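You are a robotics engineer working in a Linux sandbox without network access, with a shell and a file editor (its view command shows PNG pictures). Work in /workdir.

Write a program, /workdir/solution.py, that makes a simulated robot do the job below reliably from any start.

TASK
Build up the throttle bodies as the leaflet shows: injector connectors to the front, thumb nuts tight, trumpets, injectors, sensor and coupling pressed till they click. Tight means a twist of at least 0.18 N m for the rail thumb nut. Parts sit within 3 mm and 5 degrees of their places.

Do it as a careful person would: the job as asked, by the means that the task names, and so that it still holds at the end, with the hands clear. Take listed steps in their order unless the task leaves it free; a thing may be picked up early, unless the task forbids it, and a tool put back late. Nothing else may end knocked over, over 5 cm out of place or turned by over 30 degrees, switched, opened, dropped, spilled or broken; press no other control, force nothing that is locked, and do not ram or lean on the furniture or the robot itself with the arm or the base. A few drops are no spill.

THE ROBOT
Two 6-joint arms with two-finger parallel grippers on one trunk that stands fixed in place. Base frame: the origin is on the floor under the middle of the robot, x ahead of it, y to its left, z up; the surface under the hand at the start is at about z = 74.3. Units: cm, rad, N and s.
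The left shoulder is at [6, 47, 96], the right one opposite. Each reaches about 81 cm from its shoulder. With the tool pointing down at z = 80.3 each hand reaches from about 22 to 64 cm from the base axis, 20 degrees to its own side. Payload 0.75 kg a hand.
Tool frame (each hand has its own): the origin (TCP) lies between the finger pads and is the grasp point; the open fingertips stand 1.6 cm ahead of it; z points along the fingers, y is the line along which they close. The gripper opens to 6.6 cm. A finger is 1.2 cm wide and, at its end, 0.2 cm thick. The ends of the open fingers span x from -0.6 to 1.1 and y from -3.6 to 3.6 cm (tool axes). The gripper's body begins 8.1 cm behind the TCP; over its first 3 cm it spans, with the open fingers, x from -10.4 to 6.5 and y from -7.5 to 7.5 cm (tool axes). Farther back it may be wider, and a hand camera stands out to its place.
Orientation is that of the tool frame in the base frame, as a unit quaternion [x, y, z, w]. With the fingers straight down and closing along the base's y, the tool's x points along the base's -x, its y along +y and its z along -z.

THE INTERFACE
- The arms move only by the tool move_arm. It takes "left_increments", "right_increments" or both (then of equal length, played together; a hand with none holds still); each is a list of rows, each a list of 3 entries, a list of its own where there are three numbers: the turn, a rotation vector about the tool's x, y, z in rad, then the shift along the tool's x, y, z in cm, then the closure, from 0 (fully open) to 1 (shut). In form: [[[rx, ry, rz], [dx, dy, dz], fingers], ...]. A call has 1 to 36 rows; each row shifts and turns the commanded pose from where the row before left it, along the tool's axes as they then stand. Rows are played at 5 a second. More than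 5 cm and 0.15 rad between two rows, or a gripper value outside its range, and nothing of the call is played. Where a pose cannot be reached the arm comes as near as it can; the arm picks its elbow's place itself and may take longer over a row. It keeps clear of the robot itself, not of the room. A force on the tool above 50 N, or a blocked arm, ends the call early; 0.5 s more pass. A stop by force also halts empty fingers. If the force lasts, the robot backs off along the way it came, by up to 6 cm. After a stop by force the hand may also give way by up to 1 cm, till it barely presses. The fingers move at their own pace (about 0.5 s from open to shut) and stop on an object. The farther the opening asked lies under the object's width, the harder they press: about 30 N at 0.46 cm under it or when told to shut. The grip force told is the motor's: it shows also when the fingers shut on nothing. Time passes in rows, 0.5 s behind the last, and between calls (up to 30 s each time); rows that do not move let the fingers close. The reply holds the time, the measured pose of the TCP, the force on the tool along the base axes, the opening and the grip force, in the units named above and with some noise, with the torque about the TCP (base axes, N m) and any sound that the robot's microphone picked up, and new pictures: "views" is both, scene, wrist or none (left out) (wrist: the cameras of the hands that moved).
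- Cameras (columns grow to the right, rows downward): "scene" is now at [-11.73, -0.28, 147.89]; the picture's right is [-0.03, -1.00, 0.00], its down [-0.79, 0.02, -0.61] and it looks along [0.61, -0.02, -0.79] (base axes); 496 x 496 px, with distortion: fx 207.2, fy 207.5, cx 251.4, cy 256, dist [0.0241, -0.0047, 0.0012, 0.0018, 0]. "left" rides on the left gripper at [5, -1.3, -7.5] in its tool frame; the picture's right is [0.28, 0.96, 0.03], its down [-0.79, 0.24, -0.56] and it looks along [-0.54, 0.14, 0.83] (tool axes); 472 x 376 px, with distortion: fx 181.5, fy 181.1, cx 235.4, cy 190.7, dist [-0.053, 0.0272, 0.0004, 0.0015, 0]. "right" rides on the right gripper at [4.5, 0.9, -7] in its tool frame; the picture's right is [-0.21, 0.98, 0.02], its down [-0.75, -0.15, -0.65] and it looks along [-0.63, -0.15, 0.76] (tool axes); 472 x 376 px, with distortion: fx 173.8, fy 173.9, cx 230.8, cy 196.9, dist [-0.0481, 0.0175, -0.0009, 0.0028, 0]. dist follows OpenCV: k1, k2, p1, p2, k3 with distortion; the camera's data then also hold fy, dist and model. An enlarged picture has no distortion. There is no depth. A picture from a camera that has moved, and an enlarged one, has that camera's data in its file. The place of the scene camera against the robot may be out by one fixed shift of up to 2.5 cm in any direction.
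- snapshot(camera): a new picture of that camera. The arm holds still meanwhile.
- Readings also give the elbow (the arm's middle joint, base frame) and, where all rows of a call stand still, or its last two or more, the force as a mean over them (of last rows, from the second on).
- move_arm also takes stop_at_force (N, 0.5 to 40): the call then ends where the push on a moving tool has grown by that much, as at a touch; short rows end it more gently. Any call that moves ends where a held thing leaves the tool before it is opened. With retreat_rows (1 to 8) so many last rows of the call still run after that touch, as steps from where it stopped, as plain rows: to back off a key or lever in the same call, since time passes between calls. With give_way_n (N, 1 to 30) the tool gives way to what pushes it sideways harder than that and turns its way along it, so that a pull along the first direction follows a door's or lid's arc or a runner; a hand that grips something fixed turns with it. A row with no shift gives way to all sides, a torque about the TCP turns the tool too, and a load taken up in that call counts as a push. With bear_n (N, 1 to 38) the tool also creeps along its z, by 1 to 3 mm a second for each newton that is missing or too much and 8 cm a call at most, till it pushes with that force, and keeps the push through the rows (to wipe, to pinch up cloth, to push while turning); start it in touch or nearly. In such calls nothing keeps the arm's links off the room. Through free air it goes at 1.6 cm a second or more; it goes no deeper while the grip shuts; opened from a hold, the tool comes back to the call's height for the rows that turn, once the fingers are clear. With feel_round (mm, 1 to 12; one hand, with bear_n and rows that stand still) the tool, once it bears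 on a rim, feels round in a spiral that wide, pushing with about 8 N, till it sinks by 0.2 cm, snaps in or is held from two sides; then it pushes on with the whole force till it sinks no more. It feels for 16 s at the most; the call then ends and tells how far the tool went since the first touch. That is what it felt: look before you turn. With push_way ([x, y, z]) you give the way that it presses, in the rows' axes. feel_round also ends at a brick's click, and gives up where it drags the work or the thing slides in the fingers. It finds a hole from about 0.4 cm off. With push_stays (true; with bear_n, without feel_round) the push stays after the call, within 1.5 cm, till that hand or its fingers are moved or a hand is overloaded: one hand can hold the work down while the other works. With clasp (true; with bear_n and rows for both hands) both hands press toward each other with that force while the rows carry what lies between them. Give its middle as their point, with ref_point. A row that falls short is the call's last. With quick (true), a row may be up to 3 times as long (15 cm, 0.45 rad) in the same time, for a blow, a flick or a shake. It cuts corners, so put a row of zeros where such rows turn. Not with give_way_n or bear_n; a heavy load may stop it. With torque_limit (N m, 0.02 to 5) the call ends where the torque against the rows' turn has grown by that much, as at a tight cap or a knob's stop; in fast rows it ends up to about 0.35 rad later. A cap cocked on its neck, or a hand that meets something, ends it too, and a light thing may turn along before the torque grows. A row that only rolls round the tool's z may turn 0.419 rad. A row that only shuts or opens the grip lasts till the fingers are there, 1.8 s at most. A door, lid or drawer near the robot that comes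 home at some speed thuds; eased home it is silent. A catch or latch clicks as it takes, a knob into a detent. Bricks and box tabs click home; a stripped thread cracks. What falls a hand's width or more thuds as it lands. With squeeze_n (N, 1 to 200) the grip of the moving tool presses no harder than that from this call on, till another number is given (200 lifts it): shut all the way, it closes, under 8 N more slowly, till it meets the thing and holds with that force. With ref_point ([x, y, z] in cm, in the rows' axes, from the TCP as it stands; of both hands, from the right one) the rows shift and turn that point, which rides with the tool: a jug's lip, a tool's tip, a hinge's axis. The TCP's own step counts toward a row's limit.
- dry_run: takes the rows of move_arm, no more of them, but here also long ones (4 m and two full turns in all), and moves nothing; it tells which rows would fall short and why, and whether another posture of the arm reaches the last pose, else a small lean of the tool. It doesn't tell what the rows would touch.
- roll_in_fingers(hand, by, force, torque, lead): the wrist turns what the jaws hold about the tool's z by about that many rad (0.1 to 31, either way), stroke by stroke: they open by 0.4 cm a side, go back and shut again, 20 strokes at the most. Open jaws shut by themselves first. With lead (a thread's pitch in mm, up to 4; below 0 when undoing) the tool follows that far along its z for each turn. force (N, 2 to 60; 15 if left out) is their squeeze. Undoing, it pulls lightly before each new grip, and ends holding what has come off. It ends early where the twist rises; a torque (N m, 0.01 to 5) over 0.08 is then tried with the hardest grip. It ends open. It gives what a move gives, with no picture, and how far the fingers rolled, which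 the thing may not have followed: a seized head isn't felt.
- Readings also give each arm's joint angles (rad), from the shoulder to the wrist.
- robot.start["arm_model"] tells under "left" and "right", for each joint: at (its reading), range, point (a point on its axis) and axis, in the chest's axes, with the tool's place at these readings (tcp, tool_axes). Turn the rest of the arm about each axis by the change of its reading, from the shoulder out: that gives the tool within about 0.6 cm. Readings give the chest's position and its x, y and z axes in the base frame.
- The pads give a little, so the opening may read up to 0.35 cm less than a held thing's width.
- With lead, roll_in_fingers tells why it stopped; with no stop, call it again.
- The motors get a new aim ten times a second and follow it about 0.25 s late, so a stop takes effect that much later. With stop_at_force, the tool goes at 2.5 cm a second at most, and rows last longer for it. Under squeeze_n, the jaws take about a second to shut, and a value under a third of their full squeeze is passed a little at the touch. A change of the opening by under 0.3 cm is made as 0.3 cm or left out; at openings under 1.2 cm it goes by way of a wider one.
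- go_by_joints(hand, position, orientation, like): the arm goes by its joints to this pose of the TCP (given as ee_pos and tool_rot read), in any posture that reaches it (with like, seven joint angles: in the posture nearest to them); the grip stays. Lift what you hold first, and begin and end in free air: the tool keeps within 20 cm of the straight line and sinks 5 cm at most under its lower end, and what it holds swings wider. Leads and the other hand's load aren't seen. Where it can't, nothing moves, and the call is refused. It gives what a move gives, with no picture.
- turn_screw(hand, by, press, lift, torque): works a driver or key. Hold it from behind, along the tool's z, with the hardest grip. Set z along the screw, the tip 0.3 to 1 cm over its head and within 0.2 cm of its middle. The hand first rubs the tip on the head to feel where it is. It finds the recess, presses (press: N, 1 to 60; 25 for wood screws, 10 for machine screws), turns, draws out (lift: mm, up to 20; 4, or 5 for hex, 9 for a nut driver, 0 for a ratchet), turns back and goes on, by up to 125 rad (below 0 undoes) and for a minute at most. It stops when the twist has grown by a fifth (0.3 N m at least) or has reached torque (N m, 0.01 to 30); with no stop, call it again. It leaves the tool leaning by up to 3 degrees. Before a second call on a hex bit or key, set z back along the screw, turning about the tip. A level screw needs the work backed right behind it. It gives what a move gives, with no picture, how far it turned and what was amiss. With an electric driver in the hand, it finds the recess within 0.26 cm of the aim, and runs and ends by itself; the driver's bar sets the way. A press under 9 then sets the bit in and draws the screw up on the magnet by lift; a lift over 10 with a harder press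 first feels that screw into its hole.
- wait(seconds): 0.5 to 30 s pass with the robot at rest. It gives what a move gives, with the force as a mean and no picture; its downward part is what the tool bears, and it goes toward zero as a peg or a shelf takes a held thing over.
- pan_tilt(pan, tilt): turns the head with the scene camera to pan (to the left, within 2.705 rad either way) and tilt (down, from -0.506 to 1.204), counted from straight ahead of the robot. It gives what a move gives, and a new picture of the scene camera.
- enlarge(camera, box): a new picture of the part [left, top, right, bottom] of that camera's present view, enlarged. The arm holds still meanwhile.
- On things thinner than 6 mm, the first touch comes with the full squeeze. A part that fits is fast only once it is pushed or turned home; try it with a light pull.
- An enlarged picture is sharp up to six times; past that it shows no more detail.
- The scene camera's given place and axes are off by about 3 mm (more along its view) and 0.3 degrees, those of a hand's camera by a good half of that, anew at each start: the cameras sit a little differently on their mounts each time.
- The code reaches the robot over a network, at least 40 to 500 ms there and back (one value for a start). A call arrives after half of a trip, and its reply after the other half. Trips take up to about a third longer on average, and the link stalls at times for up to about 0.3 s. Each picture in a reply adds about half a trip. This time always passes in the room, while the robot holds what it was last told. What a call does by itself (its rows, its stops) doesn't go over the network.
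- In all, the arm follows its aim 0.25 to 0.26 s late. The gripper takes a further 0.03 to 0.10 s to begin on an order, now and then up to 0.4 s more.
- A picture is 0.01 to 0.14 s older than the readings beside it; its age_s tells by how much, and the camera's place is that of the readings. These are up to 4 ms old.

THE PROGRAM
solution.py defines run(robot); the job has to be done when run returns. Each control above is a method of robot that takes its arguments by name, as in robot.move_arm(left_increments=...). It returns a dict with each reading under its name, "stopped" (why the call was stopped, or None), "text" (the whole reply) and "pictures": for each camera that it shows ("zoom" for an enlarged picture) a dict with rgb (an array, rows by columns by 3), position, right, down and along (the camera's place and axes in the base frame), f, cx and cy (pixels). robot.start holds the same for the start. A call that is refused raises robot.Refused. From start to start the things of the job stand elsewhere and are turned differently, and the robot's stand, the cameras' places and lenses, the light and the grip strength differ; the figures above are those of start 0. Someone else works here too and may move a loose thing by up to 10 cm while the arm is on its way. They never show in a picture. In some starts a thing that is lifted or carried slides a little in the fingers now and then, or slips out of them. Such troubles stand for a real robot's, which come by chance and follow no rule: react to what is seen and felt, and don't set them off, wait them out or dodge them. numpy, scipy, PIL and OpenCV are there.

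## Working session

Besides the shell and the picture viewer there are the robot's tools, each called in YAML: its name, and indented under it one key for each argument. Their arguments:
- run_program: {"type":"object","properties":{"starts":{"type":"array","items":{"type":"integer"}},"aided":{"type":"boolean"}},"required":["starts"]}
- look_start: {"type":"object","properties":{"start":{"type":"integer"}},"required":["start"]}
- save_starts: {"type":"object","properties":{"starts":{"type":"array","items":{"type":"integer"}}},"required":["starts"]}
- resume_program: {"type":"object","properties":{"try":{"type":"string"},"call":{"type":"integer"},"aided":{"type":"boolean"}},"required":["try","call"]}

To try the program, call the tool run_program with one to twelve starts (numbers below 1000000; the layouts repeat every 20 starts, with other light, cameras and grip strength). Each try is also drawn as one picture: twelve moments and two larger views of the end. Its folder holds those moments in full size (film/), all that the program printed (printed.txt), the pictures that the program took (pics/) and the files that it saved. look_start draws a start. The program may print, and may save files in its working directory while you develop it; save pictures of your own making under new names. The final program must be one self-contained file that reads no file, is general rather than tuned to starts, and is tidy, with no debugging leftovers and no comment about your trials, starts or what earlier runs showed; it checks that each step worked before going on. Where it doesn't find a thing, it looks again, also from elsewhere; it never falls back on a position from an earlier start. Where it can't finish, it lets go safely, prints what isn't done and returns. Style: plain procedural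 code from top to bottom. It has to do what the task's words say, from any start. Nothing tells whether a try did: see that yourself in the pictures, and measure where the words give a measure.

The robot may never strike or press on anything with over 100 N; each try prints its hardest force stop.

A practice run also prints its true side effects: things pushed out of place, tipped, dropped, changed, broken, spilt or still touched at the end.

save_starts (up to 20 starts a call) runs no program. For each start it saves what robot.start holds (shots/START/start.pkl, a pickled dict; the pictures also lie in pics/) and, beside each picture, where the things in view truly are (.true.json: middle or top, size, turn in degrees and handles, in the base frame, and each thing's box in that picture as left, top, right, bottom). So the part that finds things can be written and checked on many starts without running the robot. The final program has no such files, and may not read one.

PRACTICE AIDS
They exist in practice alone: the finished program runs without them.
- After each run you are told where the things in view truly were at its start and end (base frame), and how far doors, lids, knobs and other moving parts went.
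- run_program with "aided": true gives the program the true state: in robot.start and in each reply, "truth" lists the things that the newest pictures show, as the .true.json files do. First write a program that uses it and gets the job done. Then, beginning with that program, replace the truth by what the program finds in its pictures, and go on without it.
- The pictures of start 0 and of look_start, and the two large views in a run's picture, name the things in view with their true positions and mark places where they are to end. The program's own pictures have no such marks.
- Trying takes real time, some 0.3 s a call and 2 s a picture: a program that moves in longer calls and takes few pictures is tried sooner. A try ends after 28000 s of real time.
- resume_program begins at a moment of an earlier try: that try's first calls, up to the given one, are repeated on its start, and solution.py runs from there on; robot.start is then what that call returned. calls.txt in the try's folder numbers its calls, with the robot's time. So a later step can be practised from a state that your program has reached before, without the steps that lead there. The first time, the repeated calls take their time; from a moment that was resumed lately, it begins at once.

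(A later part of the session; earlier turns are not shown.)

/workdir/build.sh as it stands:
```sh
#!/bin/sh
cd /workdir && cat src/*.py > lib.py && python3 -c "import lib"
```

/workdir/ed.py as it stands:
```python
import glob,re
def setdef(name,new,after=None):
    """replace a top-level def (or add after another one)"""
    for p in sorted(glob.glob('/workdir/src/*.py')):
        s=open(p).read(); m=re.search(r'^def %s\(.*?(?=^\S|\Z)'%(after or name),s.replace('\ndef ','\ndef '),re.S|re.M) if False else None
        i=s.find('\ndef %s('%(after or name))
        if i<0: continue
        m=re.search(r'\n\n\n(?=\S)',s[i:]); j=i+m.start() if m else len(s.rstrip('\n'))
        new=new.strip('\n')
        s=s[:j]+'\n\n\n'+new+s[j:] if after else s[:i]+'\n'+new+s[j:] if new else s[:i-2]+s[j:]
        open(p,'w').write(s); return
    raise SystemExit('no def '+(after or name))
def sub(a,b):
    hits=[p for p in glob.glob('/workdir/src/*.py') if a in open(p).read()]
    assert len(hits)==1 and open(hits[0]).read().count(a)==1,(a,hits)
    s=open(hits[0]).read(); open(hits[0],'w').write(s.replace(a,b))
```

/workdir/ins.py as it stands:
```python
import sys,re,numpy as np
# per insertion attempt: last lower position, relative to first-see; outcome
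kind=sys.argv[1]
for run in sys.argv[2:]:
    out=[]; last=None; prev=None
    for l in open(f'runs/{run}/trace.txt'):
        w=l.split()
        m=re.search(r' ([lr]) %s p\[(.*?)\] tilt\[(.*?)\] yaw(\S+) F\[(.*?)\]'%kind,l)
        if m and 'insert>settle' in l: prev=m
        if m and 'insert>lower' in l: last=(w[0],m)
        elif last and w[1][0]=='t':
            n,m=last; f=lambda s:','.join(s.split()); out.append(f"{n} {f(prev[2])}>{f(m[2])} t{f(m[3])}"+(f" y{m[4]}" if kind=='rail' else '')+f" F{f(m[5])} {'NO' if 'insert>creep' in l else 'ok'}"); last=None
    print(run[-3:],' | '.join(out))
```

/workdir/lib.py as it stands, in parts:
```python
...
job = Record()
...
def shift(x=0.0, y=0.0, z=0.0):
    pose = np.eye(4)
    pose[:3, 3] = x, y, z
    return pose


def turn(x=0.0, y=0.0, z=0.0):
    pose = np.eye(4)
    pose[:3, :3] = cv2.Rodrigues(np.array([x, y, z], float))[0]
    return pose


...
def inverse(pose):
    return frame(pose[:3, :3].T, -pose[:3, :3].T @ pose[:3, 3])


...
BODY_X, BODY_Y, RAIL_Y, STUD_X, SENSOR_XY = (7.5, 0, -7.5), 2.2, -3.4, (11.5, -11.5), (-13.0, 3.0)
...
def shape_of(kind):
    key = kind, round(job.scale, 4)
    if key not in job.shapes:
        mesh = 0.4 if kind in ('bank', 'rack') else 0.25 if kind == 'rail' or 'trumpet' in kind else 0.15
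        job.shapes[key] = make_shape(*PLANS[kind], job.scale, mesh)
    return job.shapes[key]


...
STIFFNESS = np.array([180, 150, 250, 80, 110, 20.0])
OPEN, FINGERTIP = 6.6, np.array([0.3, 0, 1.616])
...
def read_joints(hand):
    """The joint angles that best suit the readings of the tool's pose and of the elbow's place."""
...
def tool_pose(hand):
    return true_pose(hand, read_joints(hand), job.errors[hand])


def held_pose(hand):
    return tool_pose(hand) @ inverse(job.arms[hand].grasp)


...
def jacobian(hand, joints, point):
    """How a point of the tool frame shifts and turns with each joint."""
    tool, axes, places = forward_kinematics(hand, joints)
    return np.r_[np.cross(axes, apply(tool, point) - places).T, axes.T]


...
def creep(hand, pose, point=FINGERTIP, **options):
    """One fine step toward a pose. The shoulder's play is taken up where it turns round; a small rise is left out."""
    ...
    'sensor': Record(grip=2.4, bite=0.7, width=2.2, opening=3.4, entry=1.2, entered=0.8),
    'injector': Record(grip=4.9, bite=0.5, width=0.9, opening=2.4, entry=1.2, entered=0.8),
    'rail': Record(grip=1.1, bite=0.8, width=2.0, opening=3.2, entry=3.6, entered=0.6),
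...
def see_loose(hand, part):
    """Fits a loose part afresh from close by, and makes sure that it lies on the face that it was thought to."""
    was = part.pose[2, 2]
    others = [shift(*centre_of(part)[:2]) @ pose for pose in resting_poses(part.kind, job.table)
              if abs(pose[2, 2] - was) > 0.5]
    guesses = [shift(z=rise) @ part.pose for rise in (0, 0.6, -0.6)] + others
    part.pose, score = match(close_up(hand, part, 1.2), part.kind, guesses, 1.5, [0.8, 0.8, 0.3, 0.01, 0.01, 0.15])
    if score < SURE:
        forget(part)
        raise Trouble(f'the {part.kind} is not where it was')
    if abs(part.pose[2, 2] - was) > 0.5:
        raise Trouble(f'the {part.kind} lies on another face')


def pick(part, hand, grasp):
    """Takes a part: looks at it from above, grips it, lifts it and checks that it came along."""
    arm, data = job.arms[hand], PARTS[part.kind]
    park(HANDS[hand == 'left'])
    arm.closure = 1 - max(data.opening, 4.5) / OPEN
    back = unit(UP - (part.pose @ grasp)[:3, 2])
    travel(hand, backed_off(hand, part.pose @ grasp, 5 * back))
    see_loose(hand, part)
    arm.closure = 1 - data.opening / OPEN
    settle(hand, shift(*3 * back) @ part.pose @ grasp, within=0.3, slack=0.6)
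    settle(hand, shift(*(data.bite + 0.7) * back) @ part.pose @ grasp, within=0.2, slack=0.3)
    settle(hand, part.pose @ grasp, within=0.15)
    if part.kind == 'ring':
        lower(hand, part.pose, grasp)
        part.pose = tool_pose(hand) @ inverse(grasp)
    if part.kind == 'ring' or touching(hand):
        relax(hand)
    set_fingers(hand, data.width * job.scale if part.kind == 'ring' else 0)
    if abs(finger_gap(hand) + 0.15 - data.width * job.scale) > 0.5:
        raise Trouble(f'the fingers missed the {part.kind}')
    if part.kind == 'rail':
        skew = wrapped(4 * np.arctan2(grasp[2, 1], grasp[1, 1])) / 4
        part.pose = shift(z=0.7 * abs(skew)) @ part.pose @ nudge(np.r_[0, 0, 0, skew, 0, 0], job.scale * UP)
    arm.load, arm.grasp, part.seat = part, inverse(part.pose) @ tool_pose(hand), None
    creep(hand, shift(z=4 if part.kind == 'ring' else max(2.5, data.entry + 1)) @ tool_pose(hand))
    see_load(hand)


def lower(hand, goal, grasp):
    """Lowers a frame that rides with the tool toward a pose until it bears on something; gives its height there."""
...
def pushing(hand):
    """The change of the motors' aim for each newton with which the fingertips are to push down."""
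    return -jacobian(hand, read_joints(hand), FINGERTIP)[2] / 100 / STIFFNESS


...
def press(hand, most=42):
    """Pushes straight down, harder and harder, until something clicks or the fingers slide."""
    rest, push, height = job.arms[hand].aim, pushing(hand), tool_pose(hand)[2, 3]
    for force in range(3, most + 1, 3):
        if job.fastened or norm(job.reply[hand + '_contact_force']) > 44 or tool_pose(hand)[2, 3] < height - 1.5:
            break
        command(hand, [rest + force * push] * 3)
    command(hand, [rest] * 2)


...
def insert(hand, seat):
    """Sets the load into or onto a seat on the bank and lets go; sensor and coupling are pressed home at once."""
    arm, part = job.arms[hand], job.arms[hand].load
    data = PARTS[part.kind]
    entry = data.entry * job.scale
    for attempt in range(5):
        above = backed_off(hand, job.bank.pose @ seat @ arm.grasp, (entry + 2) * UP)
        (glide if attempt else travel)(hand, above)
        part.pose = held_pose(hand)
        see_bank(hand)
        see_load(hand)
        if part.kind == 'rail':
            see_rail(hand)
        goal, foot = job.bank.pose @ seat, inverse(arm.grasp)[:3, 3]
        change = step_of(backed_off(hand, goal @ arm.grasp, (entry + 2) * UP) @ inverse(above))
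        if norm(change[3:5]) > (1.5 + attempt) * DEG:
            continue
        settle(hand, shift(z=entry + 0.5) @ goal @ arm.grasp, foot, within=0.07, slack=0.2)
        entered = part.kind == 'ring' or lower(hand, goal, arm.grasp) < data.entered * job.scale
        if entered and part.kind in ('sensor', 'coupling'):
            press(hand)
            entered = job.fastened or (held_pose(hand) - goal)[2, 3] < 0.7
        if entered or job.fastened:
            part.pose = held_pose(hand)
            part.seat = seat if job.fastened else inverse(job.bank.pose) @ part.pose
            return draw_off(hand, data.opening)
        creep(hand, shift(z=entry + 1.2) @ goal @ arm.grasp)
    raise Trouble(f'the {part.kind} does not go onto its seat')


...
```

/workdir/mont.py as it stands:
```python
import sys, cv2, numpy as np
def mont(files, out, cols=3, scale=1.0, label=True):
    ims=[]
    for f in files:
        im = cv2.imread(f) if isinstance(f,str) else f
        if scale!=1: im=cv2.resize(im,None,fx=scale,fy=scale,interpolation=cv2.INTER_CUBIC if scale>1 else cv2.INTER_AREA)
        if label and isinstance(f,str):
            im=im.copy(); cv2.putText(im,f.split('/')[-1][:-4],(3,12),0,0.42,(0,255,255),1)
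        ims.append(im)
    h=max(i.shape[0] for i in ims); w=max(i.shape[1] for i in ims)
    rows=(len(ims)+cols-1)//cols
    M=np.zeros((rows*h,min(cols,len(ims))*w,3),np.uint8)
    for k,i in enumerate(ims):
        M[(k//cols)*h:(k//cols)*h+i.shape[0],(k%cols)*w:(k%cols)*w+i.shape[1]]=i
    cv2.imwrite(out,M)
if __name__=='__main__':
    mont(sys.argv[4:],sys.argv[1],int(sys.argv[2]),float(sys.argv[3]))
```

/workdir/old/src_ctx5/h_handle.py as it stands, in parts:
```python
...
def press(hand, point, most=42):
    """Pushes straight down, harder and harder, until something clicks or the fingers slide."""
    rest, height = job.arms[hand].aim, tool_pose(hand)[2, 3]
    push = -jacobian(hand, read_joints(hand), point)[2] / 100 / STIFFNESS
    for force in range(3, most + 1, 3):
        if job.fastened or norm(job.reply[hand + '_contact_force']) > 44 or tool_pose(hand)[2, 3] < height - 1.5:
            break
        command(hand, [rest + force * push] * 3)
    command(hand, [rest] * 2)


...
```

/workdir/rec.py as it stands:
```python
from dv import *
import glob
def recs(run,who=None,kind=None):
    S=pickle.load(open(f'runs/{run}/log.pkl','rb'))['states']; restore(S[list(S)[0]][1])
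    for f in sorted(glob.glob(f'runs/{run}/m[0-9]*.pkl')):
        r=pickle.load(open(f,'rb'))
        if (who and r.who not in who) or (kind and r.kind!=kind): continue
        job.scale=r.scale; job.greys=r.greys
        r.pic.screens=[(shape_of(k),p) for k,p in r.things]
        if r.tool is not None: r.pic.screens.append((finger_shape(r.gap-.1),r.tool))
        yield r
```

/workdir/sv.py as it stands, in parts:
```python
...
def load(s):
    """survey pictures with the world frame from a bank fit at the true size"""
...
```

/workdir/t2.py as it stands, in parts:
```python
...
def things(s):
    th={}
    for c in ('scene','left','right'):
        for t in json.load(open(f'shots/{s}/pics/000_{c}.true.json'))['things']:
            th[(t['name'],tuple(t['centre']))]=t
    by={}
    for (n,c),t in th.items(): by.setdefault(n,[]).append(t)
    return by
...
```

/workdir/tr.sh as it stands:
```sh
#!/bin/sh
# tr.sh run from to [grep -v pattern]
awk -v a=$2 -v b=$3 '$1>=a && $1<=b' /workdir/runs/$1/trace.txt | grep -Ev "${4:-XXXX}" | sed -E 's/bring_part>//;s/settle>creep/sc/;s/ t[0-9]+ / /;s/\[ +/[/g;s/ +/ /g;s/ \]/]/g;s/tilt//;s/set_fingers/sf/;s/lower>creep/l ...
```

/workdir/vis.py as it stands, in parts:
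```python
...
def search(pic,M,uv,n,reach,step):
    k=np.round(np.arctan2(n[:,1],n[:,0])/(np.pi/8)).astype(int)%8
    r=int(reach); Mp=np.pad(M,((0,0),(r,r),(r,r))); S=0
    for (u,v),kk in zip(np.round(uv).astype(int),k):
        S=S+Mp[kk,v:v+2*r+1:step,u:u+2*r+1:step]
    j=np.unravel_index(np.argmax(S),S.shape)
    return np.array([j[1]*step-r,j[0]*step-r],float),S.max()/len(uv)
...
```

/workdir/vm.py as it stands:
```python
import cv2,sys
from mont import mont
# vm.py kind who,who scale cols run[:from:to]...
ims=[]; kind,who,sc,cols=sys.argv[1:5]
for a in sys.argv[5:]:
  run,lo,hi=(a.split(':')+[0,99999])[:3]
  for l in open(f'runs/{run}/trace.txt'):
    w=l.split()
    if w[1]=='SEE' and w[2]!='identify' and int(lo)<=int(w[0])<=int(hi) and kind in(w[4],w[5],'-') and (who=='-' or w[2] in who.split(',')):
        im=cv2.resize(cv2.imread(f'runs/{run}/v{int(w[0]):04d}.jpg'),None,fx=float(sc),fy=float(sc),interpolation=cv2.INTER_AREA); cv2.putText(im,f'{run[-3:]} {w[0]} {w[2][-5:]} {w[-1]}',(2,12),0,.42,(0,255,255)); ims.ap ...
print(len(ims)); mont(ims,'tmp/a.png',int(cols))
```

resume_program:
  try: "039_start202"
  call: 158

```text
start 202: the program ran to its end; ended at 443 s after 117 calls; force stops 0; side effects: tb sensor is still touched; picture: runs/041_start202/film.png
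truly, at the start (base frame, cm): trumpet seal ring middle [50.6, -39.7, 75.2]; trumpet seal ring middle [37.6, -14.5, 75.2]; trumpet seal ring middle [31.5, -35.1, 75.2]; fuel rail middle [54.5, 43.5, 76.4], turned -10.0 degrees; short intake trumpet middle [60.5, -14.4, 76.8], turned -10.0 degrees; green injector middle [58.9, 30.5, 78.1], turned -95.0 degrees; long intake trumpet middle [44.5, -47.0, 77.9], turned 97.0 degrees; green injector middle [58.4, 25.8, 78.1], turned -95.0 degrees; short intake trumpet middle [49.5, -25.2, 76.8], turned 92.0 degrees; green injector middle [58.0, 21.2, 78.1], turned -95.0 degrees; air pressure sensor middle [59.8, 35.1, 77.5], turned -95.0 degrees; fuel coupling middle [32.7, 16.3, 75.8], turned -39.0 degrees; rail thumb nut middle [32.6, 20.9, 75.6], turned 93.0 degrees; rail thumb nut middle [35.2, 38.0, 75.6], turned -89.0 degrees; throttle body bank middle [48.7, -0.3, 79.9], turned -89.0 degrees
truly, at the end (base frame, cm): trumpet seal ring middle [50.6, -39.7, 75.2]; trumpet seal ring middle [40.9, -23.0, 75.2]; trumpet seal ring middle [31.5, -35.1, 75.2]; fuel rail middle [54.5, 43.5, 76.4], turned -10.0 degrees; short intake trumpet middle [60.5, -14.4, 76.8], turned -10.0 degrees; green injector middle [58.9, 30.5, 78.1], turned -95.0 degrees; long intake trumpet middle [44.5, -47.0, 77.9], turned 97.0 degrees; green injector middle [58.4, 25.8, 78.1], turned -95.0 degrees; short intake trumpet middle [49.5, -25.2, 76.8], turned 92.0 degrees; air pressure sensor middle [39.0, 12.0, 81.7], turned -122.0 degrees; fuel coupling middle [45.6, 29.0, 75.8], turned 155.0 degrees; rail thumb nut middle [32.6, 20.9, 75.6], turned 93.0 degrees; rail thumb nut middle [35.2, 38.0, 75.6], turned -89.0 degrees; throttle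 body bank middle [36.6, -0.6, 79.9], turned -90.0 degrees; throttle body leaflet middle [79.9, -4.3, 87.4], turned -92.0 degrees
touch [-12.12   2.78   3.4 ] 4  [-12.14   2.79   3.39] 8  [-12.32   2.82   3.37] 2  [-12.36   2.71   3.32] 2  [-12.42   2.61   3.32] 2 
touch [-12.8    3.     3.42] -1  [-12.77   2.97   3.39] 4  [-12.73   2.91   3.36] 2  [-12.6    2.98   3.35] 2  [-12.5    2.98   3.3 ] 2 
touch [-12.5    3.06   3.32] -1  [-12.4    3.02   3.27] 5  [-12.43   2.98   3.22] 4  [-12.46   3.11   3.12] 1  [-12.44   3.07   2.87] 1 lo [-12.43   3.05   2.39] 10 
touch [-12.51   2.54   3.42] 5  [-12.43   2.67   3.42] 5  [-12.53   2.85   3.21] 1  [-12.5    2.82   3.16] 2  [-12.37   3.     2.97] 1 
touch [-12.27   2.7    3.45] 4  [-12.18   2.8    3.44] 10  [-12.07   2.82   3.47] 8  [-12.17   2.92   3.45] 6  [-12.32   3.33   3.43] 9
```

```bash
cd /workdir && for k in sensor injector coupling 'short trumpet' 'long trumpet' nut; do echo $k $(python3 ins.py "$k" 039_start200 039_start204 039_start206 039_start207 039_start211 039_start213 039_start217 | grep -oE 'NO|ok' | sed 's/NO/-/;s/ok/+/' | tr -d '\n'); done; python3 ins.py nut 039_start217 | tr '|' '\n' | tail -4; grep -E "insert>draw_off>relax l nut" runs/039_start217/trace.txt | cut -c1-90; rm -f tmp/a.png; python3 vm.py - see_load,see_bank .9 4 039_start217:462:464 039_start202:182:184
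```

```text
sensor +++-----+----+++
injector +++++++++++++++++
coupling ++++
short trumpet ++++
long trumpet ++
nut +-+++-++---------------------+---+
 786 11.2,-3.33,10.46>11.21,-3.23,10.01 t-3.4,-1.4 F-4,9,2 NO 
 800 11.24,-3.27,10.83>11.21,-3.32,10.1 t-0.5,0.2 F3,-6,9 NO 
 816 11.18,-3.3,10.51>11.37,-3.2,10.13 t-1.1,-0.3 F-6,12,4 NO 
 826 11.2,-3.37,10.72>11.17,-3.26,9.22 t-0.5,-0. F5,-7,13 ok
708 t1186 insert>draw_off>relax l nut p[-11.26  -3.32   9.4 ] tilt[ 0.3 -0.1] yaw30.2 F[0 
827 t1426 insert>draw_off>relax l nut p[11.15 -3.33  9.23] tilt[-0.4  0.1] yaw30.0 F[-3  8
4
```

View /workdir/tmp/a.png

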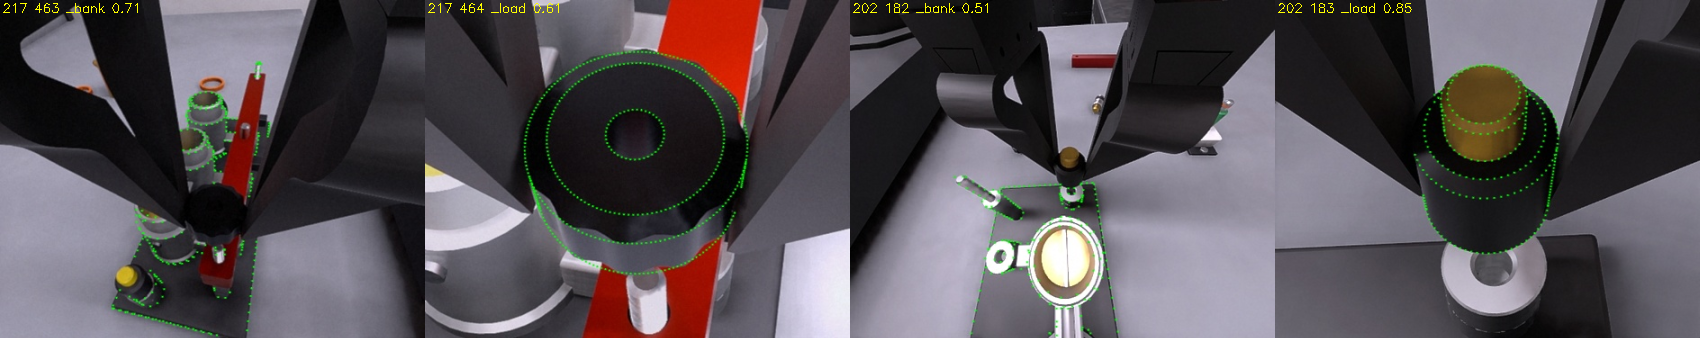

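```bash
cd /workdir && python3 - <<'E'
from dv import *
Q=pickle.load(open('runs/039_start202/log.pkl','rb'))['q']; Q=[q for q in Q if 282<=q[0]<=293]
for q in Q: print(q[0],q[2][-2][:3],((q[3]-Q[0][4])*1000).round(1)[:5],((q[4]-Q[0][4])*1000).round(1)[:5])
E
```

```text
282 set [-0.  -5.1 -0.9 -1.8 -3.4] [0. 0. 0. 0. 0.]
283 set [  3.1  -4.2  -0.9  -7.4 -14.7] [ 0.2  2.1  0.1 -5.3 -9.4]
284 set [  6.   -4.2  -0.9  -8.1 -17.4] [ 3.3  3.5  0.6 -8.3 -9.1]
285 set [  5.8  -4.2  -0.9  -5.8 -22.4] [  3.5   3.5   1.3  -4.5 -24.1]
286 set [  5.4  -4.2  -0.9  -8.1 -13.6] [  3.3   3.5   0.3  -5.3 -17.5]
287 set [ 5.2 -4.3 -0.9 -9.3 -9.9] [  3.5   3.6   1.5  -5.4 -10.3]
288 set [  4.8  -4.2  -0.9 -10.  -15.4] [  3.4   3.5   1.6  -4.8 -10.4]
289 set [  4.6  -4.2  -0.9 -11.2 -20.9] [  3.5   3.6   1.2  -9.  -13.6]
290 low [  4.2   3.1  -0.9  -8.5 -27.9] [  5.7   7.2  -0.7 -10.8 -23.8]
291 low [  1.6  10.2  -0.9  -4.3 -24.4] [  6.8  12.8   0.8 -14.1 -27.1]
292 low [ -2.   17.4  -0.9   3.2 -24.5] [  3.1  17.    2.9  -2.4 -26. ]
293 low [ -1.8  24.7  -0.9  -0.7 -32.8] [  3.1  17.    4.1  -0.5 -27.4]
```

```bash
cd /workdir && cat > t43.py <<'E'
from rec import *
import collections
D=collections.defaultdict(list)
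for s in(200,202,204,206,207,211,213,217):
    run=f'039_start{s}'; ends={}; last=None
    for l in open(f'runs/{run}/trace.txt'):
        if 'SEE see_load' in l: last=int(l.split()[0])
        m=re.search(r'insert>draw_off>relax ([lr]) (.*?) p\[(.*?)\]',l)
        if m and m[2] in('sensor','injector','nut'): ends[last]=np.array(m[3].split(),float)
    for r in recs(run,['see_load']):
        if r.n not in ends: continue
        p=ends[r.n]; B=r.things[0][1]; pl=min([np.array(x[1])*r.scale for x in STEPS if x[0]==r.kind],key=lambda x:norm(x-p))
        r.pic.screens=r.pic.screens[1:]+[(shape_of(r.kind),r.pose)]
        P,f,_=fit([r.pic],shape_of('bank'),B,[.15,.15,.02,1e-4,1e-4,1e-4],reaches=(12,10,8,6,4,3))
        d=(inverse(B)@P)[:2,3]; D[r.kind].append(np.r_[(p-pl)[:2],d,f])
for k,v in D.items():
    v=np.array(v); print(k,len(v),'err',v[:,:2].mean(0),v[:,:2].std(0),'after',(v[:,:2]-v[:,2:4]).mean(0),(v[:,:2]-v[:,2:4]).std(0),'found',v[:,4].min().round(2))
E
python3 t43.py
```

```text
sensor 8 err [-0.06  0.07] [0.09 0.05] after [-0.06  0.03] [0.11 0.06] found 0.34
injector 17 err [0.07 0.06] [0.03 0.04] after [0.05 0.04] [0.04 0.06] found 0.4
nut 8 err [-0.05  0.05] [0.03 0.04] after [-0.04 -0.  ] [0.03 0.04] found 0.31
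```

```bash
cd /workdir && python3 - <<'E'
from ed import *
setdef('pushing','')
setdef('stir','''
def seek(hand, goal, entered):
    """Dabs the load down at points ever farther round its goal; tells whether it has sunk below a height."""
    arm = job.arms[hand]
    foot, twirl = inverse(arm.grasp)[:3, 3], (arm.load.kind == 'rail') / STUD_X[0]
    for dab in range(10):
        radius = 0.085 * np.sqrt(dab)
        spot = shift(radius * np.cos(2.4 * dab), radius * np.sin(2.4 * dab)) @ goal @ turn(z=twirl * radius * np.sin(4 * dab))
        if dab:
            creep(hand, shift(z=(held_pose(hand) - goal)[2, 3] + 0.55) @ spot @ arm.grasp, foot)
        if lower(hand, spot, arm.grasp) < entered or job.fastened:
            return True
    return False
''')
sub("""    rest, push, height = job.arms[hand].aim, pushing(hand), tool_pose(hand)[2, 3]
""","""    rest, height = job.arms[hand].aim, tool_pose(hand)[2, 3]
    push = -jacobian(hand, read_joints(hand), FINGERTIP)[2] / 100 / STIFFNESS
""")
sub("lower(hand, goal, arm.grasp) < data.entered * job.scale","seek(hand, goal, data.entered * job.scale)")
sub("foot, within=0.07, slack=0.2)","foot, within=0.1, slack=0.2)")
sub("'injector': Record(grip=4.9, bite=0.5, width=0.9,","'injector': Record(grip=4.9, bite=0.5, width=1.25,")
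sub("data.width * job.scale) > 0.5:","data.width * job.scale) > 0.55:")
sub("1.5, [0.8, 0.8, 0.3, 0.01, 0.01, 0.15])","1.5, [0.8, 0.8, 0.3, 0.01, 0.01, 0.15])")
E
./build.sh; ./tr.sh 039_start206 160 172 'identify|>sc' | cut -c1-125; ./tr.sh 039_start206 545 600 'identify|>sc|>lo' | cut -c1-110 | head -24;  ./tr.sh 039_start206 665 680 | cut -c1-110 | tail -5;  ./tr.sh 039_start211 928 950 'identify|>sc|>lo' | cut -c1-110; ./tr.sh 039_start217 975 986 'identify|>sc|>lo' | cut -c1-110; ls runs/039_start211/pics | tail -3
```

```text
160 bring_bank>slide_bank>sf l - p[-9.3 -3.09 4.15] [56.2 2.1] yaw-177.6 F[-4 7 3] gap1.25 g33.1 T-0.02 
161 bring_bank>slide_bank>travel r - p[10.68 -3.47 7.24] [-0.5 0.8] yaw-48.4 F[2 -1 3] gap3.37 g0.1 T0.03 
162 SEE see_bank r bank [0.26 -0.26 -0.11 0.63 -0.17 0.31] q 0.52
163 slide_bank>sc r - p[10.76 -3.59 3.25] [0.4 -0.3] yaw-47.4 F[-1 -1 3] gap3.37 g0.1 T0.01 
164 slide_bank>sc r - p[10.62 -3.28 3.23] [-0.4 0.2] yaw-47.5 F[2 1 3] gap3.37 g0.0 T0.02 
165 bring_bank>slide_bank>sf r - p[10.7 -3.22 3.24] [-0.2 0.3] yaw-47.5 F[0 0 3] gap1.25 g33.1 T0.03 
166 EVENT move_arm {'stopped in row 16 (left hand)': 'the held thing left the tool; the commanded pose is now the measured on
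166 bring_bank>slide_bank l - p[-16.23 -9.17 4.48] [55.2 1.9] yaw-177.7 F[-2 2 0] gap0.0 g25.9 T0.12 
166 bring_bank>slide_bank r - p[5.17 -8.43 2.83] [0.7 0.] yaw-48.0 F[1 1 -5] gap1.25 g33.2 T0.06 
166 PRINT Trying again: a move was stopped: stopped in row 16 (left hand): the held thing left the tool; the commanded pose i
167 recover>relax l - p[-16.16 -9.09 4.59] [55.3 2.] yaw-178.0 F[-1 1 -3] gap0.0 g25.6 T0.04 
168 recover>sf l - p[-16.13 -9.13 4.67] [55.4 1.8] yaw-178.2 F[-1 1 -4] gap1.49 g0.0 T0.16 
169 recover>glide l - p[-15.93 -8.65 14.38] [56.4 2.9] yaw179.7 F[-1 0 -5] gap1.49 g0.0 T0.18 
171 recover>relax r - p[5.18 -8.45 2.82] [0.4 -0.2] yaw-48.0 F[4 2 -8] gap1.25 g32.9 T0.01 
172 recover>sf r - p[5.11 -8.36 2.89] [0.1 0.1] yaw-48.0 F[4 2 -4] gap2.77 g0.0 T0.04 
545 pick>creep r injector p[-4.45 22.95 1.76] [-0.6 1.4] yaw8.4 F[0 3 -5] gap0.69 g32.6 T-0.05 
546 SEE see_load r injector [0.25 -0.09 0.03 2.63 -4.84 7.98] q 0.71
547 insert>travel r injector p[-6.83 -3.11 5.44] [0.7 -0.2] yaw0.1 F[1 3 3] gap0.66 g33.2 T-0.09 
548 SEE see_bank r bank [-0.31 0.48 -0.11 -0.31 0.89 -0.56] q 0.58
549 SEE see_load r injector [0.03 0.29 0.13 -0.19 -1.98 2.17] q 0.39
549 PRINT Trying again: the injector is not in the fingers as it should be
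551 recover>relax r injector p[-6.26 -2.98 5.34] [0.8 -0.9] yaw0.6 F[-2 -4 -1] gap0.66 g32.8 T0.1 
552 SEE see_load r injector [-0. 0.02 -0.14 2.43 -3.42 1.23] q 0.4
553 recover>put_down>travel r injector p[-6.42 -2.91 2.82] [1.3 -1.2] yaw0.8 F[1 3 4] gap0.66 g32.9 T-0.1 
554 put_down>sc r injector p[-6.49 -2.93 1.81] [1.3 -1.3] yaw0.9 F[-3 -5 12] gap0.69 g32.9 T-0.09 
555 put_down>draw_off>relax r injector p[-6.46 -2.92 1.82] [1.1 -1.4] yaw1.1 F[0 -1 2] gap0.69 g32.8 T0.05 
556 put_down>draw_off>sf r - p[-6.77 -2.56 6.13] [-23. 27.8] yaw-53.5 F[0 1 -1] gap2.41 g0.1 T0.02 
557 put_down>draw_off>creep r - p[-5.7 -3.33 8.87] [-20.4 27.3] yaw-52.9 F[1 0 -4] gap2.41 g0.1 T0.04 
558 recover>glide r - p[-5.55 -3.54 16.26] [-20.1 27.1] yaw-53.0 F[-1 -1 -6] gap2.41 g0.0 T0.04 
561 survey>park>travel r - p[57.6 4.53 24.76] [-0.3 0.8] yaw-107.3 F[2 -1 5] gap2.41 g0.1 T-0.01 
564 SEE survey s bank [0.39 -0.46 0.01 0.02 -0.01 0.54] q 0.67
564 SEE still_there s injector [-0.57 0.13 -0.01 -0. -0. -0.01] q 0.38
566 set_aside>pick>travel l - p[-11.72 11.64 5.34] [0.2 0.3] yaw-132.8 F[2 -1 3] gap4.49 g0.1 T0.01 
567 SEE see_loose l nut [-0.61 0.14 0.09 0.18 0.06 0.03] q 0.69
568 pick>sc l - p[-11.85 11.06 3.38] [-1.2 -0.7] yaw-132.8 F[-1 1 2] gap3.8 g0.0 T-0.03 
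569 pick>sc l - p[-11.94 10.67 1.37] [-1.6 -1.6] yaw-133.1 F[-6 6 2] gap3.8 g0.1 T0.0 
570 pick>sc l - p[-11.65 10.96 1.51] [-0.9 -1.] yaw-133.0 F[1 -1 -4] gap3.8 g0.2 T0.0 
571 pick>sc l - p[-11.61 11.08 0.59] [-0.5 -0.9] yaw-132.9 F[-3 4 2] gap3.8 g0.1 T-0.05 
572 pick>sc l - p[-11.74 11.16 0.45] [-0.8 -0.7] yaw-132.9 F[-6 6 1] gap3.8 g0.0 T0.06 
676 put_down>draw_off>relax l nut p[-11.49 11.72 0.21] [-0. 0.2] yaw92.0 F[-3 2 0] gap2.28 g33.3 T-0.01 
677 put_down>draw_off>sf l - p[-11.41 11.92 0.39] [1.7 2.5] yaw-132.7 F[3 -3 0] gap3.8 g0.0 T-0.04 
678 put_down>draw_off>creep l - p[-11.54 11.82 3.64] [1.6 2.5] yaw-132.6 F[2 -3 -4] gap3.8 g0.1 T0.0 
678 MARK 3
680 stand_back>park>travel l - p[-59.31 -0.42 25.39] [0. 0.5] yaw-67.3 F[0 0 4] gap3.8 g0.2 T-0.05 
930 pick>relax r - p[23.94 34.82 0.19] [-8.2 31.9] yaw-73.3 F[0 0 2] gap0.8 g0.0 T-0.04 
931 pick>sf r - p[24.46 34.98 0.18] [-8.3 32.1] yaw-73.4 F[8 0 2] gap4.13 g0.1 T0.09 
932 pick>creep r ring p[23.56 34.22 3.15] [-0.3 0.2] yaw91.6 F[7 2 -5] gap4.18 g0.2 T0.04 
934 insert>travel r ring p[6.91 1.81 9.42] [0.4 -0.5] yaw-179.9 F[2 0 3] gap4.19 g0.1 T0.12 
935 SEE see_bank r bank [-0.32 0.35 -0.05 -0.36 0.48 0.11] q 0.63
936 PRINT Trying again: the ring is not in the fingers as it should be
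938 recover>relax r ring p[7.26 2.06 9.43] [0.9 -1.1] yaw-179.9 F[2 1 -1] gap4.19 g0.0 T-0.03 
940 recover>put_down>travel r ring p[22.23 0.87 2.34] [-0.1 -0.3] yaw-178.0 F[0 0 3] gap4.19 g0.0 T0.09 
941 put_down>sc r ring p[22. 0.62 0.63] [-0.1 0.4] yaw-178.5 F[-4 -3 4] gap4.19 g0.1 T0.11 
942 put_down>draw_off>relax r ring p[22.05 0.6 0.6] [-0.3 0.4] yaw-178.5 F[-4 -3 1] gap4.19 g0.1 T-0.08 
943 put_down>draw_off>sf r - p[21.77 1.08 1.] [-30.6 -8.8] yaw16.1 F[-3 -1 0] gap0.8 g0.0 T-0.02 
944 put_down>draw_off>creep r - p[22.89 1.18 3.78] [-29.6 -9.8] yaw16.1 F[2 2 -5] gap0.8 g0.0 T-0.11 
945 recover>glide r - p[23.01 0.82 11.14] [-29.5 -10.3] yaw16.1 F[0 1 -4] gap0.8 g0.1 T-0.12 
948 survey>park>travel r - p[58.35 3.48 26.1] [0. 0.8] yaw-108.9 F[1 -1 4] gap0.8 g0.1 T0.02 
977 pick>relax r - p[10.57 31.65 0.2] [-1.3 48.] yaw-88.2 F[13 10 -2] gap0.94 g0.1 T-0.07 
978 pick>sf r - p[10.58 31.67 0.23] [-1.3 48.1] yaw-88.2 F[3 2 0] gap4.41 g0.0 T-0.02 
979 pick>creep r ring p[10.8 31.14 2.79] [-0.8 1.8] yaw90.6 F[-2 -1 -4] gap4.41 g0.1 T0.14 
982 insert>travel r ring p[0.08 1.96 9.41] [-0.3 0.1] yaw-149.9 F[2 1 3] gap4.44 g0.1 T0.13 
983 SEE see_bank r bank [-0.14 -0.19 0.19 0.45 0.43 0.39] q 0.64
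984 PRINT Trying again: the ring is not in the fingers as it should be
986 recover>relax r ring p[-0.06 2.08 9.14] [-0.9 -0.5] yaw-150.3 F[6 5 0] gap4.44 g0.0 T0.08 
998_zoom.png
999_zoom.json
999_zoom.png
```

```bash
cd /workdir && ls && wc -l src/*.py && cat build.sh && cat ed.py && cat dv.py
```

```text
__pycache__
ba.py
build.sh
dev.py
dev2.py
dv.py
e1.py
ed.py
exp.py
exp_insert.py
ins.py
kin.py
lib.py
models.py
mont.py
old
pics
pm.py
pr.sh
rec.py
ref.py
ringp.py
runs
shots
solution.py
src
start0
sv.py
t2.py
t20.py
t22.py
t23.py
t24.py
t25.py
t26.py
t30.py
t31.py
t32.py
t33.py
t34.py
t35.py
t36.py
t37.py
t38.py
t39.py
t40.py
t41.py
t42.py
t43.py
tmp
tr.sh
vis.py
vm.py
   74 src/a_geometry.py
  150 src/b_shapes.py
  243 src/c_vision.py
  281 src/d_arms.py
  116 src/e_calibrate.py
  186 src/f_survey.py
  161 src/g_plan.py
  160 src/h_handle.py
  207 src/i_fit.py
  168 src/j_run.py
 1746 total
#!/bin/sh
cd /workdir && cat src/*.py > lib.py && python3 -c "import lib"
import glob,re
def setdef(name,new,after=None):
    """replace a top-level def (or add after another one)"""
    for p in sorted(glob.glob('/workdir/src/*.py')):
        s=open(p).read(); m=re.search(r'^def %s\(.*?(?=^\S|\Z)'%(after or name),s.replace('\ndef ','\ndef '),re.S|re.M) if False else None
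        i=s.find('\ndef %s('%(after or name))
        if i<0: continue
        m=re.search(r'\n\n\n(?=\S)',s[i:]); j=i+m.start() if m else len(s.rstrip('\n'))
        new=new.strip('\n')
        s=s[:j]+'\n\n\n'+new+s[j:] if after else s[:i]+'\n'+new+s[j:] if new else s[:i-2]+s[j:]
        open(p,'w').write(s); return
    raise SystemExit('no def '+(after or name))
def sub(a,b):
    hits=[p for p in glob.glob('/workdir/src/*.py') if a in open(p).read()]
    assert len(hits)==1 and open(hits[0]).read().count(a)==1,(a,hits)
    s=open(hits[0]).read(); open(hits[0],'w').write(s.replace(a,b))
"""dev helpers: logging robot wrapper, drawing, truth"""
import os; os.environ['OMP_NUM_THREADS']='1'
import lib, pickle, time, re, copy
from lib import *
from mont import mont
cv2.setNumThreads(1)
np.set_printoptions(suppress=True,precision=2,linewidth=200)
NAMES={'throttle body bank':'bank','air pressure sensor':'sensor','green injector':'injector','fuel rail':'rail','rail thumb nut':'nut','fuel coupling':'coupling','trumpet seal ring':'ring','short intake trumpet':'short trumpet','long intake trumpet':'long trumpet'}
def start_no(): return int(re.search(r'start(\d+)',os.getcwd()).group(1))
def draw(pic,items,up=2,spacing=3):
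    im=cv2.resize(pic.rgb[:,:,::-1],None,fx=up,fy=up,interpolation=cv2.INTER_CUBIC)
    for it,(shape,pose) in enumerate(items):
        for u,v in (edge_samples(pic,shape,pose,spacing)[1]+.5)*up-.5: cv2.circle(im,(int(round(u*8)),int(round(v*8))),4,[(0,255,0),(255,0,255),(255,255,0)][it%3],-1,cv2.LINE_AA,3)
    return im
def slim(p): return Record(**{**vars(p),'maps':{},'screens':[]})
def state(): return copy.deepcopy({k:v for k,v in vars(job).items() if k not in('robot','shapes')})
def restore(st,robot=None):
    vars(job).clear(); vars(job).update(copy.deepcopy(st),shapes={},robot=robot)
def true_pose_of(t,scale):
    k=NAMES[t['name']]; c=np.array(t['centre'],float); old=job.scale; job.scale=scale; sh=shape_of(k); job.scale=old
    return shift(*c)@turn(z=t.get('yaw',0)*DEG)@shift(*-sh.centre)
LOG=dict(pics=[],states={},n=0,ims=[])
class Spy:
    def __init__(s,r,n0=0): s.r=r; s.start=r.start; s.Refused=r.Refused; LOG['n']=n0; s.truth=None
    def __getattr__(s,k):
        def f(**kw):
            LOG['n']+=1; r=getattr(s.r,k)(**kw)
            if r.get('truth'): s.truth=r['truth']
            ex={a:b for a,b in r.items() if a not in KEYS and not re.match('(left|right)_|.*allow|.*times; it',a)}
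            if ex or r.get('stopped'): note('EVENT',k,ex,r.get('stopped') or '')
            return r
        return f
KEYS={'stopped','text','t','pictures','truth','chest position','chest axes','head pan, tilt'}
def callers(n=3):
    import traceback
    return [f.name for f in traceback.extract_stack() if f.filename.endswith('lib.py') and f.name not in('command','follow','persist','build','<genexpr>','<listcomp>','<lambda>')][-n:]
def note(*a):
    TRACE.write(f"{LOG['n']} "+' '.join(map(str,a))+'\n'); TRACE.flush()
def spy_track():
    t0=lib.match
    def t(pic,kind,guesses,*a,**k):
        p,q=t0(pic,kind,guesses,*a,**k); sh=shape_of(kind); c=apply(guesses[0],sh.centre); who=(callers(1) or ['-'])[0]
        if who=='still_there' and q>SURE or who=='identify' and q<SURE-.05: return p,q
        if who=='identify': note('SEE',who,kind,apply(p,sh.centre).round(1),'up',p[2,2].round(1),'q',np.round(q,2)); return p,q
        note('SEE',who,pic.camera[0],kind,step_of(p@inverse(guesses[0]),c)*[1,1,1,57.3,57.3,57.3],'q',np.round(q,2))
        if who=='inspect': P=inverse(job.bank.pose)@p; note('SITS',kind,P[:3,3],np.degrees(P[:2,2]).round(1),np.degrees(bearing(P[:,0])).round(1))
        rec=Record(n=LOG['n'],pic=slim(pic),kind=kind,guesses=guesses,pose=p,gap=finger_gap(pic.camera) if pic.camera in HANDS else 0,tool=tool_pose(pic.camera) if pic.camera in HANDS else None,things=[(x.kind,x.pose) for x in job.things if any(x.pose is b for a_,b in pic.screens)],args=(a,k),scale=job.scale,greys=job.greys,who=who,q=q)
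        pickle.dump(rec,open(f"m{LOG['n']:04d}.pkl",'wb'))
        im=draw(pic,[(sh,p)],1,7); cv2.imwrite(f"v{LOG['n']:04d}.jpg",im if pic.camera=='scene' else im[::-1,::-1]); return p,q
    lib.match=t
def mark(name): LOG['states'][name]=(LOG['n'],state()); note('MARK',name); dump()
def dump(): pickle.dump(LOG,open('log.pkl','wb'))
def status(h,ref=None,tag=''):
    a=job.arms[h]; P=tool_pose(h)@inverse(a.grasp)
    print(tag,LOG['n'],step_of(P@inverse(ref),ref[:3,3])*[1,1,1,57.3,57.3,57.3],'F',np.round(job.reply.get(h+'_mean force',job.reply[h+'_contact_force'])),'gap',finger_gap(h),((a.aim-read_joints(h))*1000).round())
def from_truth(o):
    b=o['bank']; G=job.bank.pose@inverse(true_pose_of(b,job.scale)); job.bank.seat=np.eye(4); job.things=[job.bank]
    for t in o['truth']:
        k=NAMES.get(t['name'])
        if k and k!='bank':
            P=true_pose_of(t,job.scale)
            if t.get('tilt',0)>60: P=P@shift(z=1.7)@turn(y=np.pi/2)@shift(z=-1.7)
            job.things.append(Record(kind=k,pose=G@P,seat=None))
    R=[t.pose for t in job.things if t.kind in('sensor','injector')]
    job.things.append(Record(kind='rack',pose=frame(R[0][:3,:3],np.mean([r[:3,3] for r in R],0)-[0,0,.6]),seat=None))
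def of(k): return [t for t in job.things if t.kind==k]
def spy_moves(names=('creep',),full=False):
    p0=lib.play
    def p(rows,**k):
        try: p0(rows,**k)
        finally:
            import traceback
            fn=callers()
            for h in rows:
                a=job.arms[h]; P=tool_pose(h)@inverse(a.grasp) if a.load else tool_pose(h)@shift(*FINGERTIP)
                if job.bank: P=inverse(job.bank.pose)@P
                LOG.setdefault('q',[]).append((LOG['n'],h,fn[-3:],a.aim.copy(),read_joints(h),np.r_[job.reply.get(h+'_mean force',job.reply[h+'_contact_force']),job.reply[h+'_torque']]))
                tilt=np.degrees(np.arcsin(np.clip(P[:2,2],-1,1)))
                TRACE.write(f"{LOG['n']} t{job.reply['t']:.0f} {'>'.join(fn[-3:])} {h[0]} {a.load.kind if a.load else '-'} p{P[:3,3]} tilt{tilt.round(1)} yaw{np.degrees(bearing(P[:,0])):.1f} F{np.round(job.reply.get(h+'_mean force',job.reply[h+'_contact_force'])).astype(int)} gap{finger_gap(h)} g{job.reply[h+'_gripper_force']} T{job.reply[h+'_torque'][2]} {job.reply.get('heard') or ''}\n"); TRACE.flush()
    lib.play=p
    global TRACE; TRACE=open('trace.txt','w'); lib.print=lambda *a:note('PRINT',*a)
def resume(robot,run,name):
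    n,st=pickle.load(open(f'/workdir/runs/{run}/log.pkl','rb'))['states'][name]; robot=Spy(robot,n); restore(st,robot); job.reply={**job.reply,**robot.start}; spy_track(); spy_moves(); return robot
def whole(robot,first=-2,last=99):
    t0=time.time()
    if first<-1:
        spy_track(); spy_moves(); robot=Spy(robot); lib.set_up(robot); lib.persist(lib.prepare,rounds=3); mark('-2')
    if first<0:
        if not lib.persist(lib.bring_bank): print('BANK FAILED'); last=-1
        mark('-1')
    for k,(kind,place) in enumerate(STEPS):
        if first<=k<=last:
            ok=lib.build(kind,place); mark(str(k))
            if not ok: print('FAILED',k,kind); break
    lib.persist(lib.stand_back,rounds=3)
    print('done',LOG['n'],'real',round(time.time()-t0),'cpu',round(time.process_time()))
```

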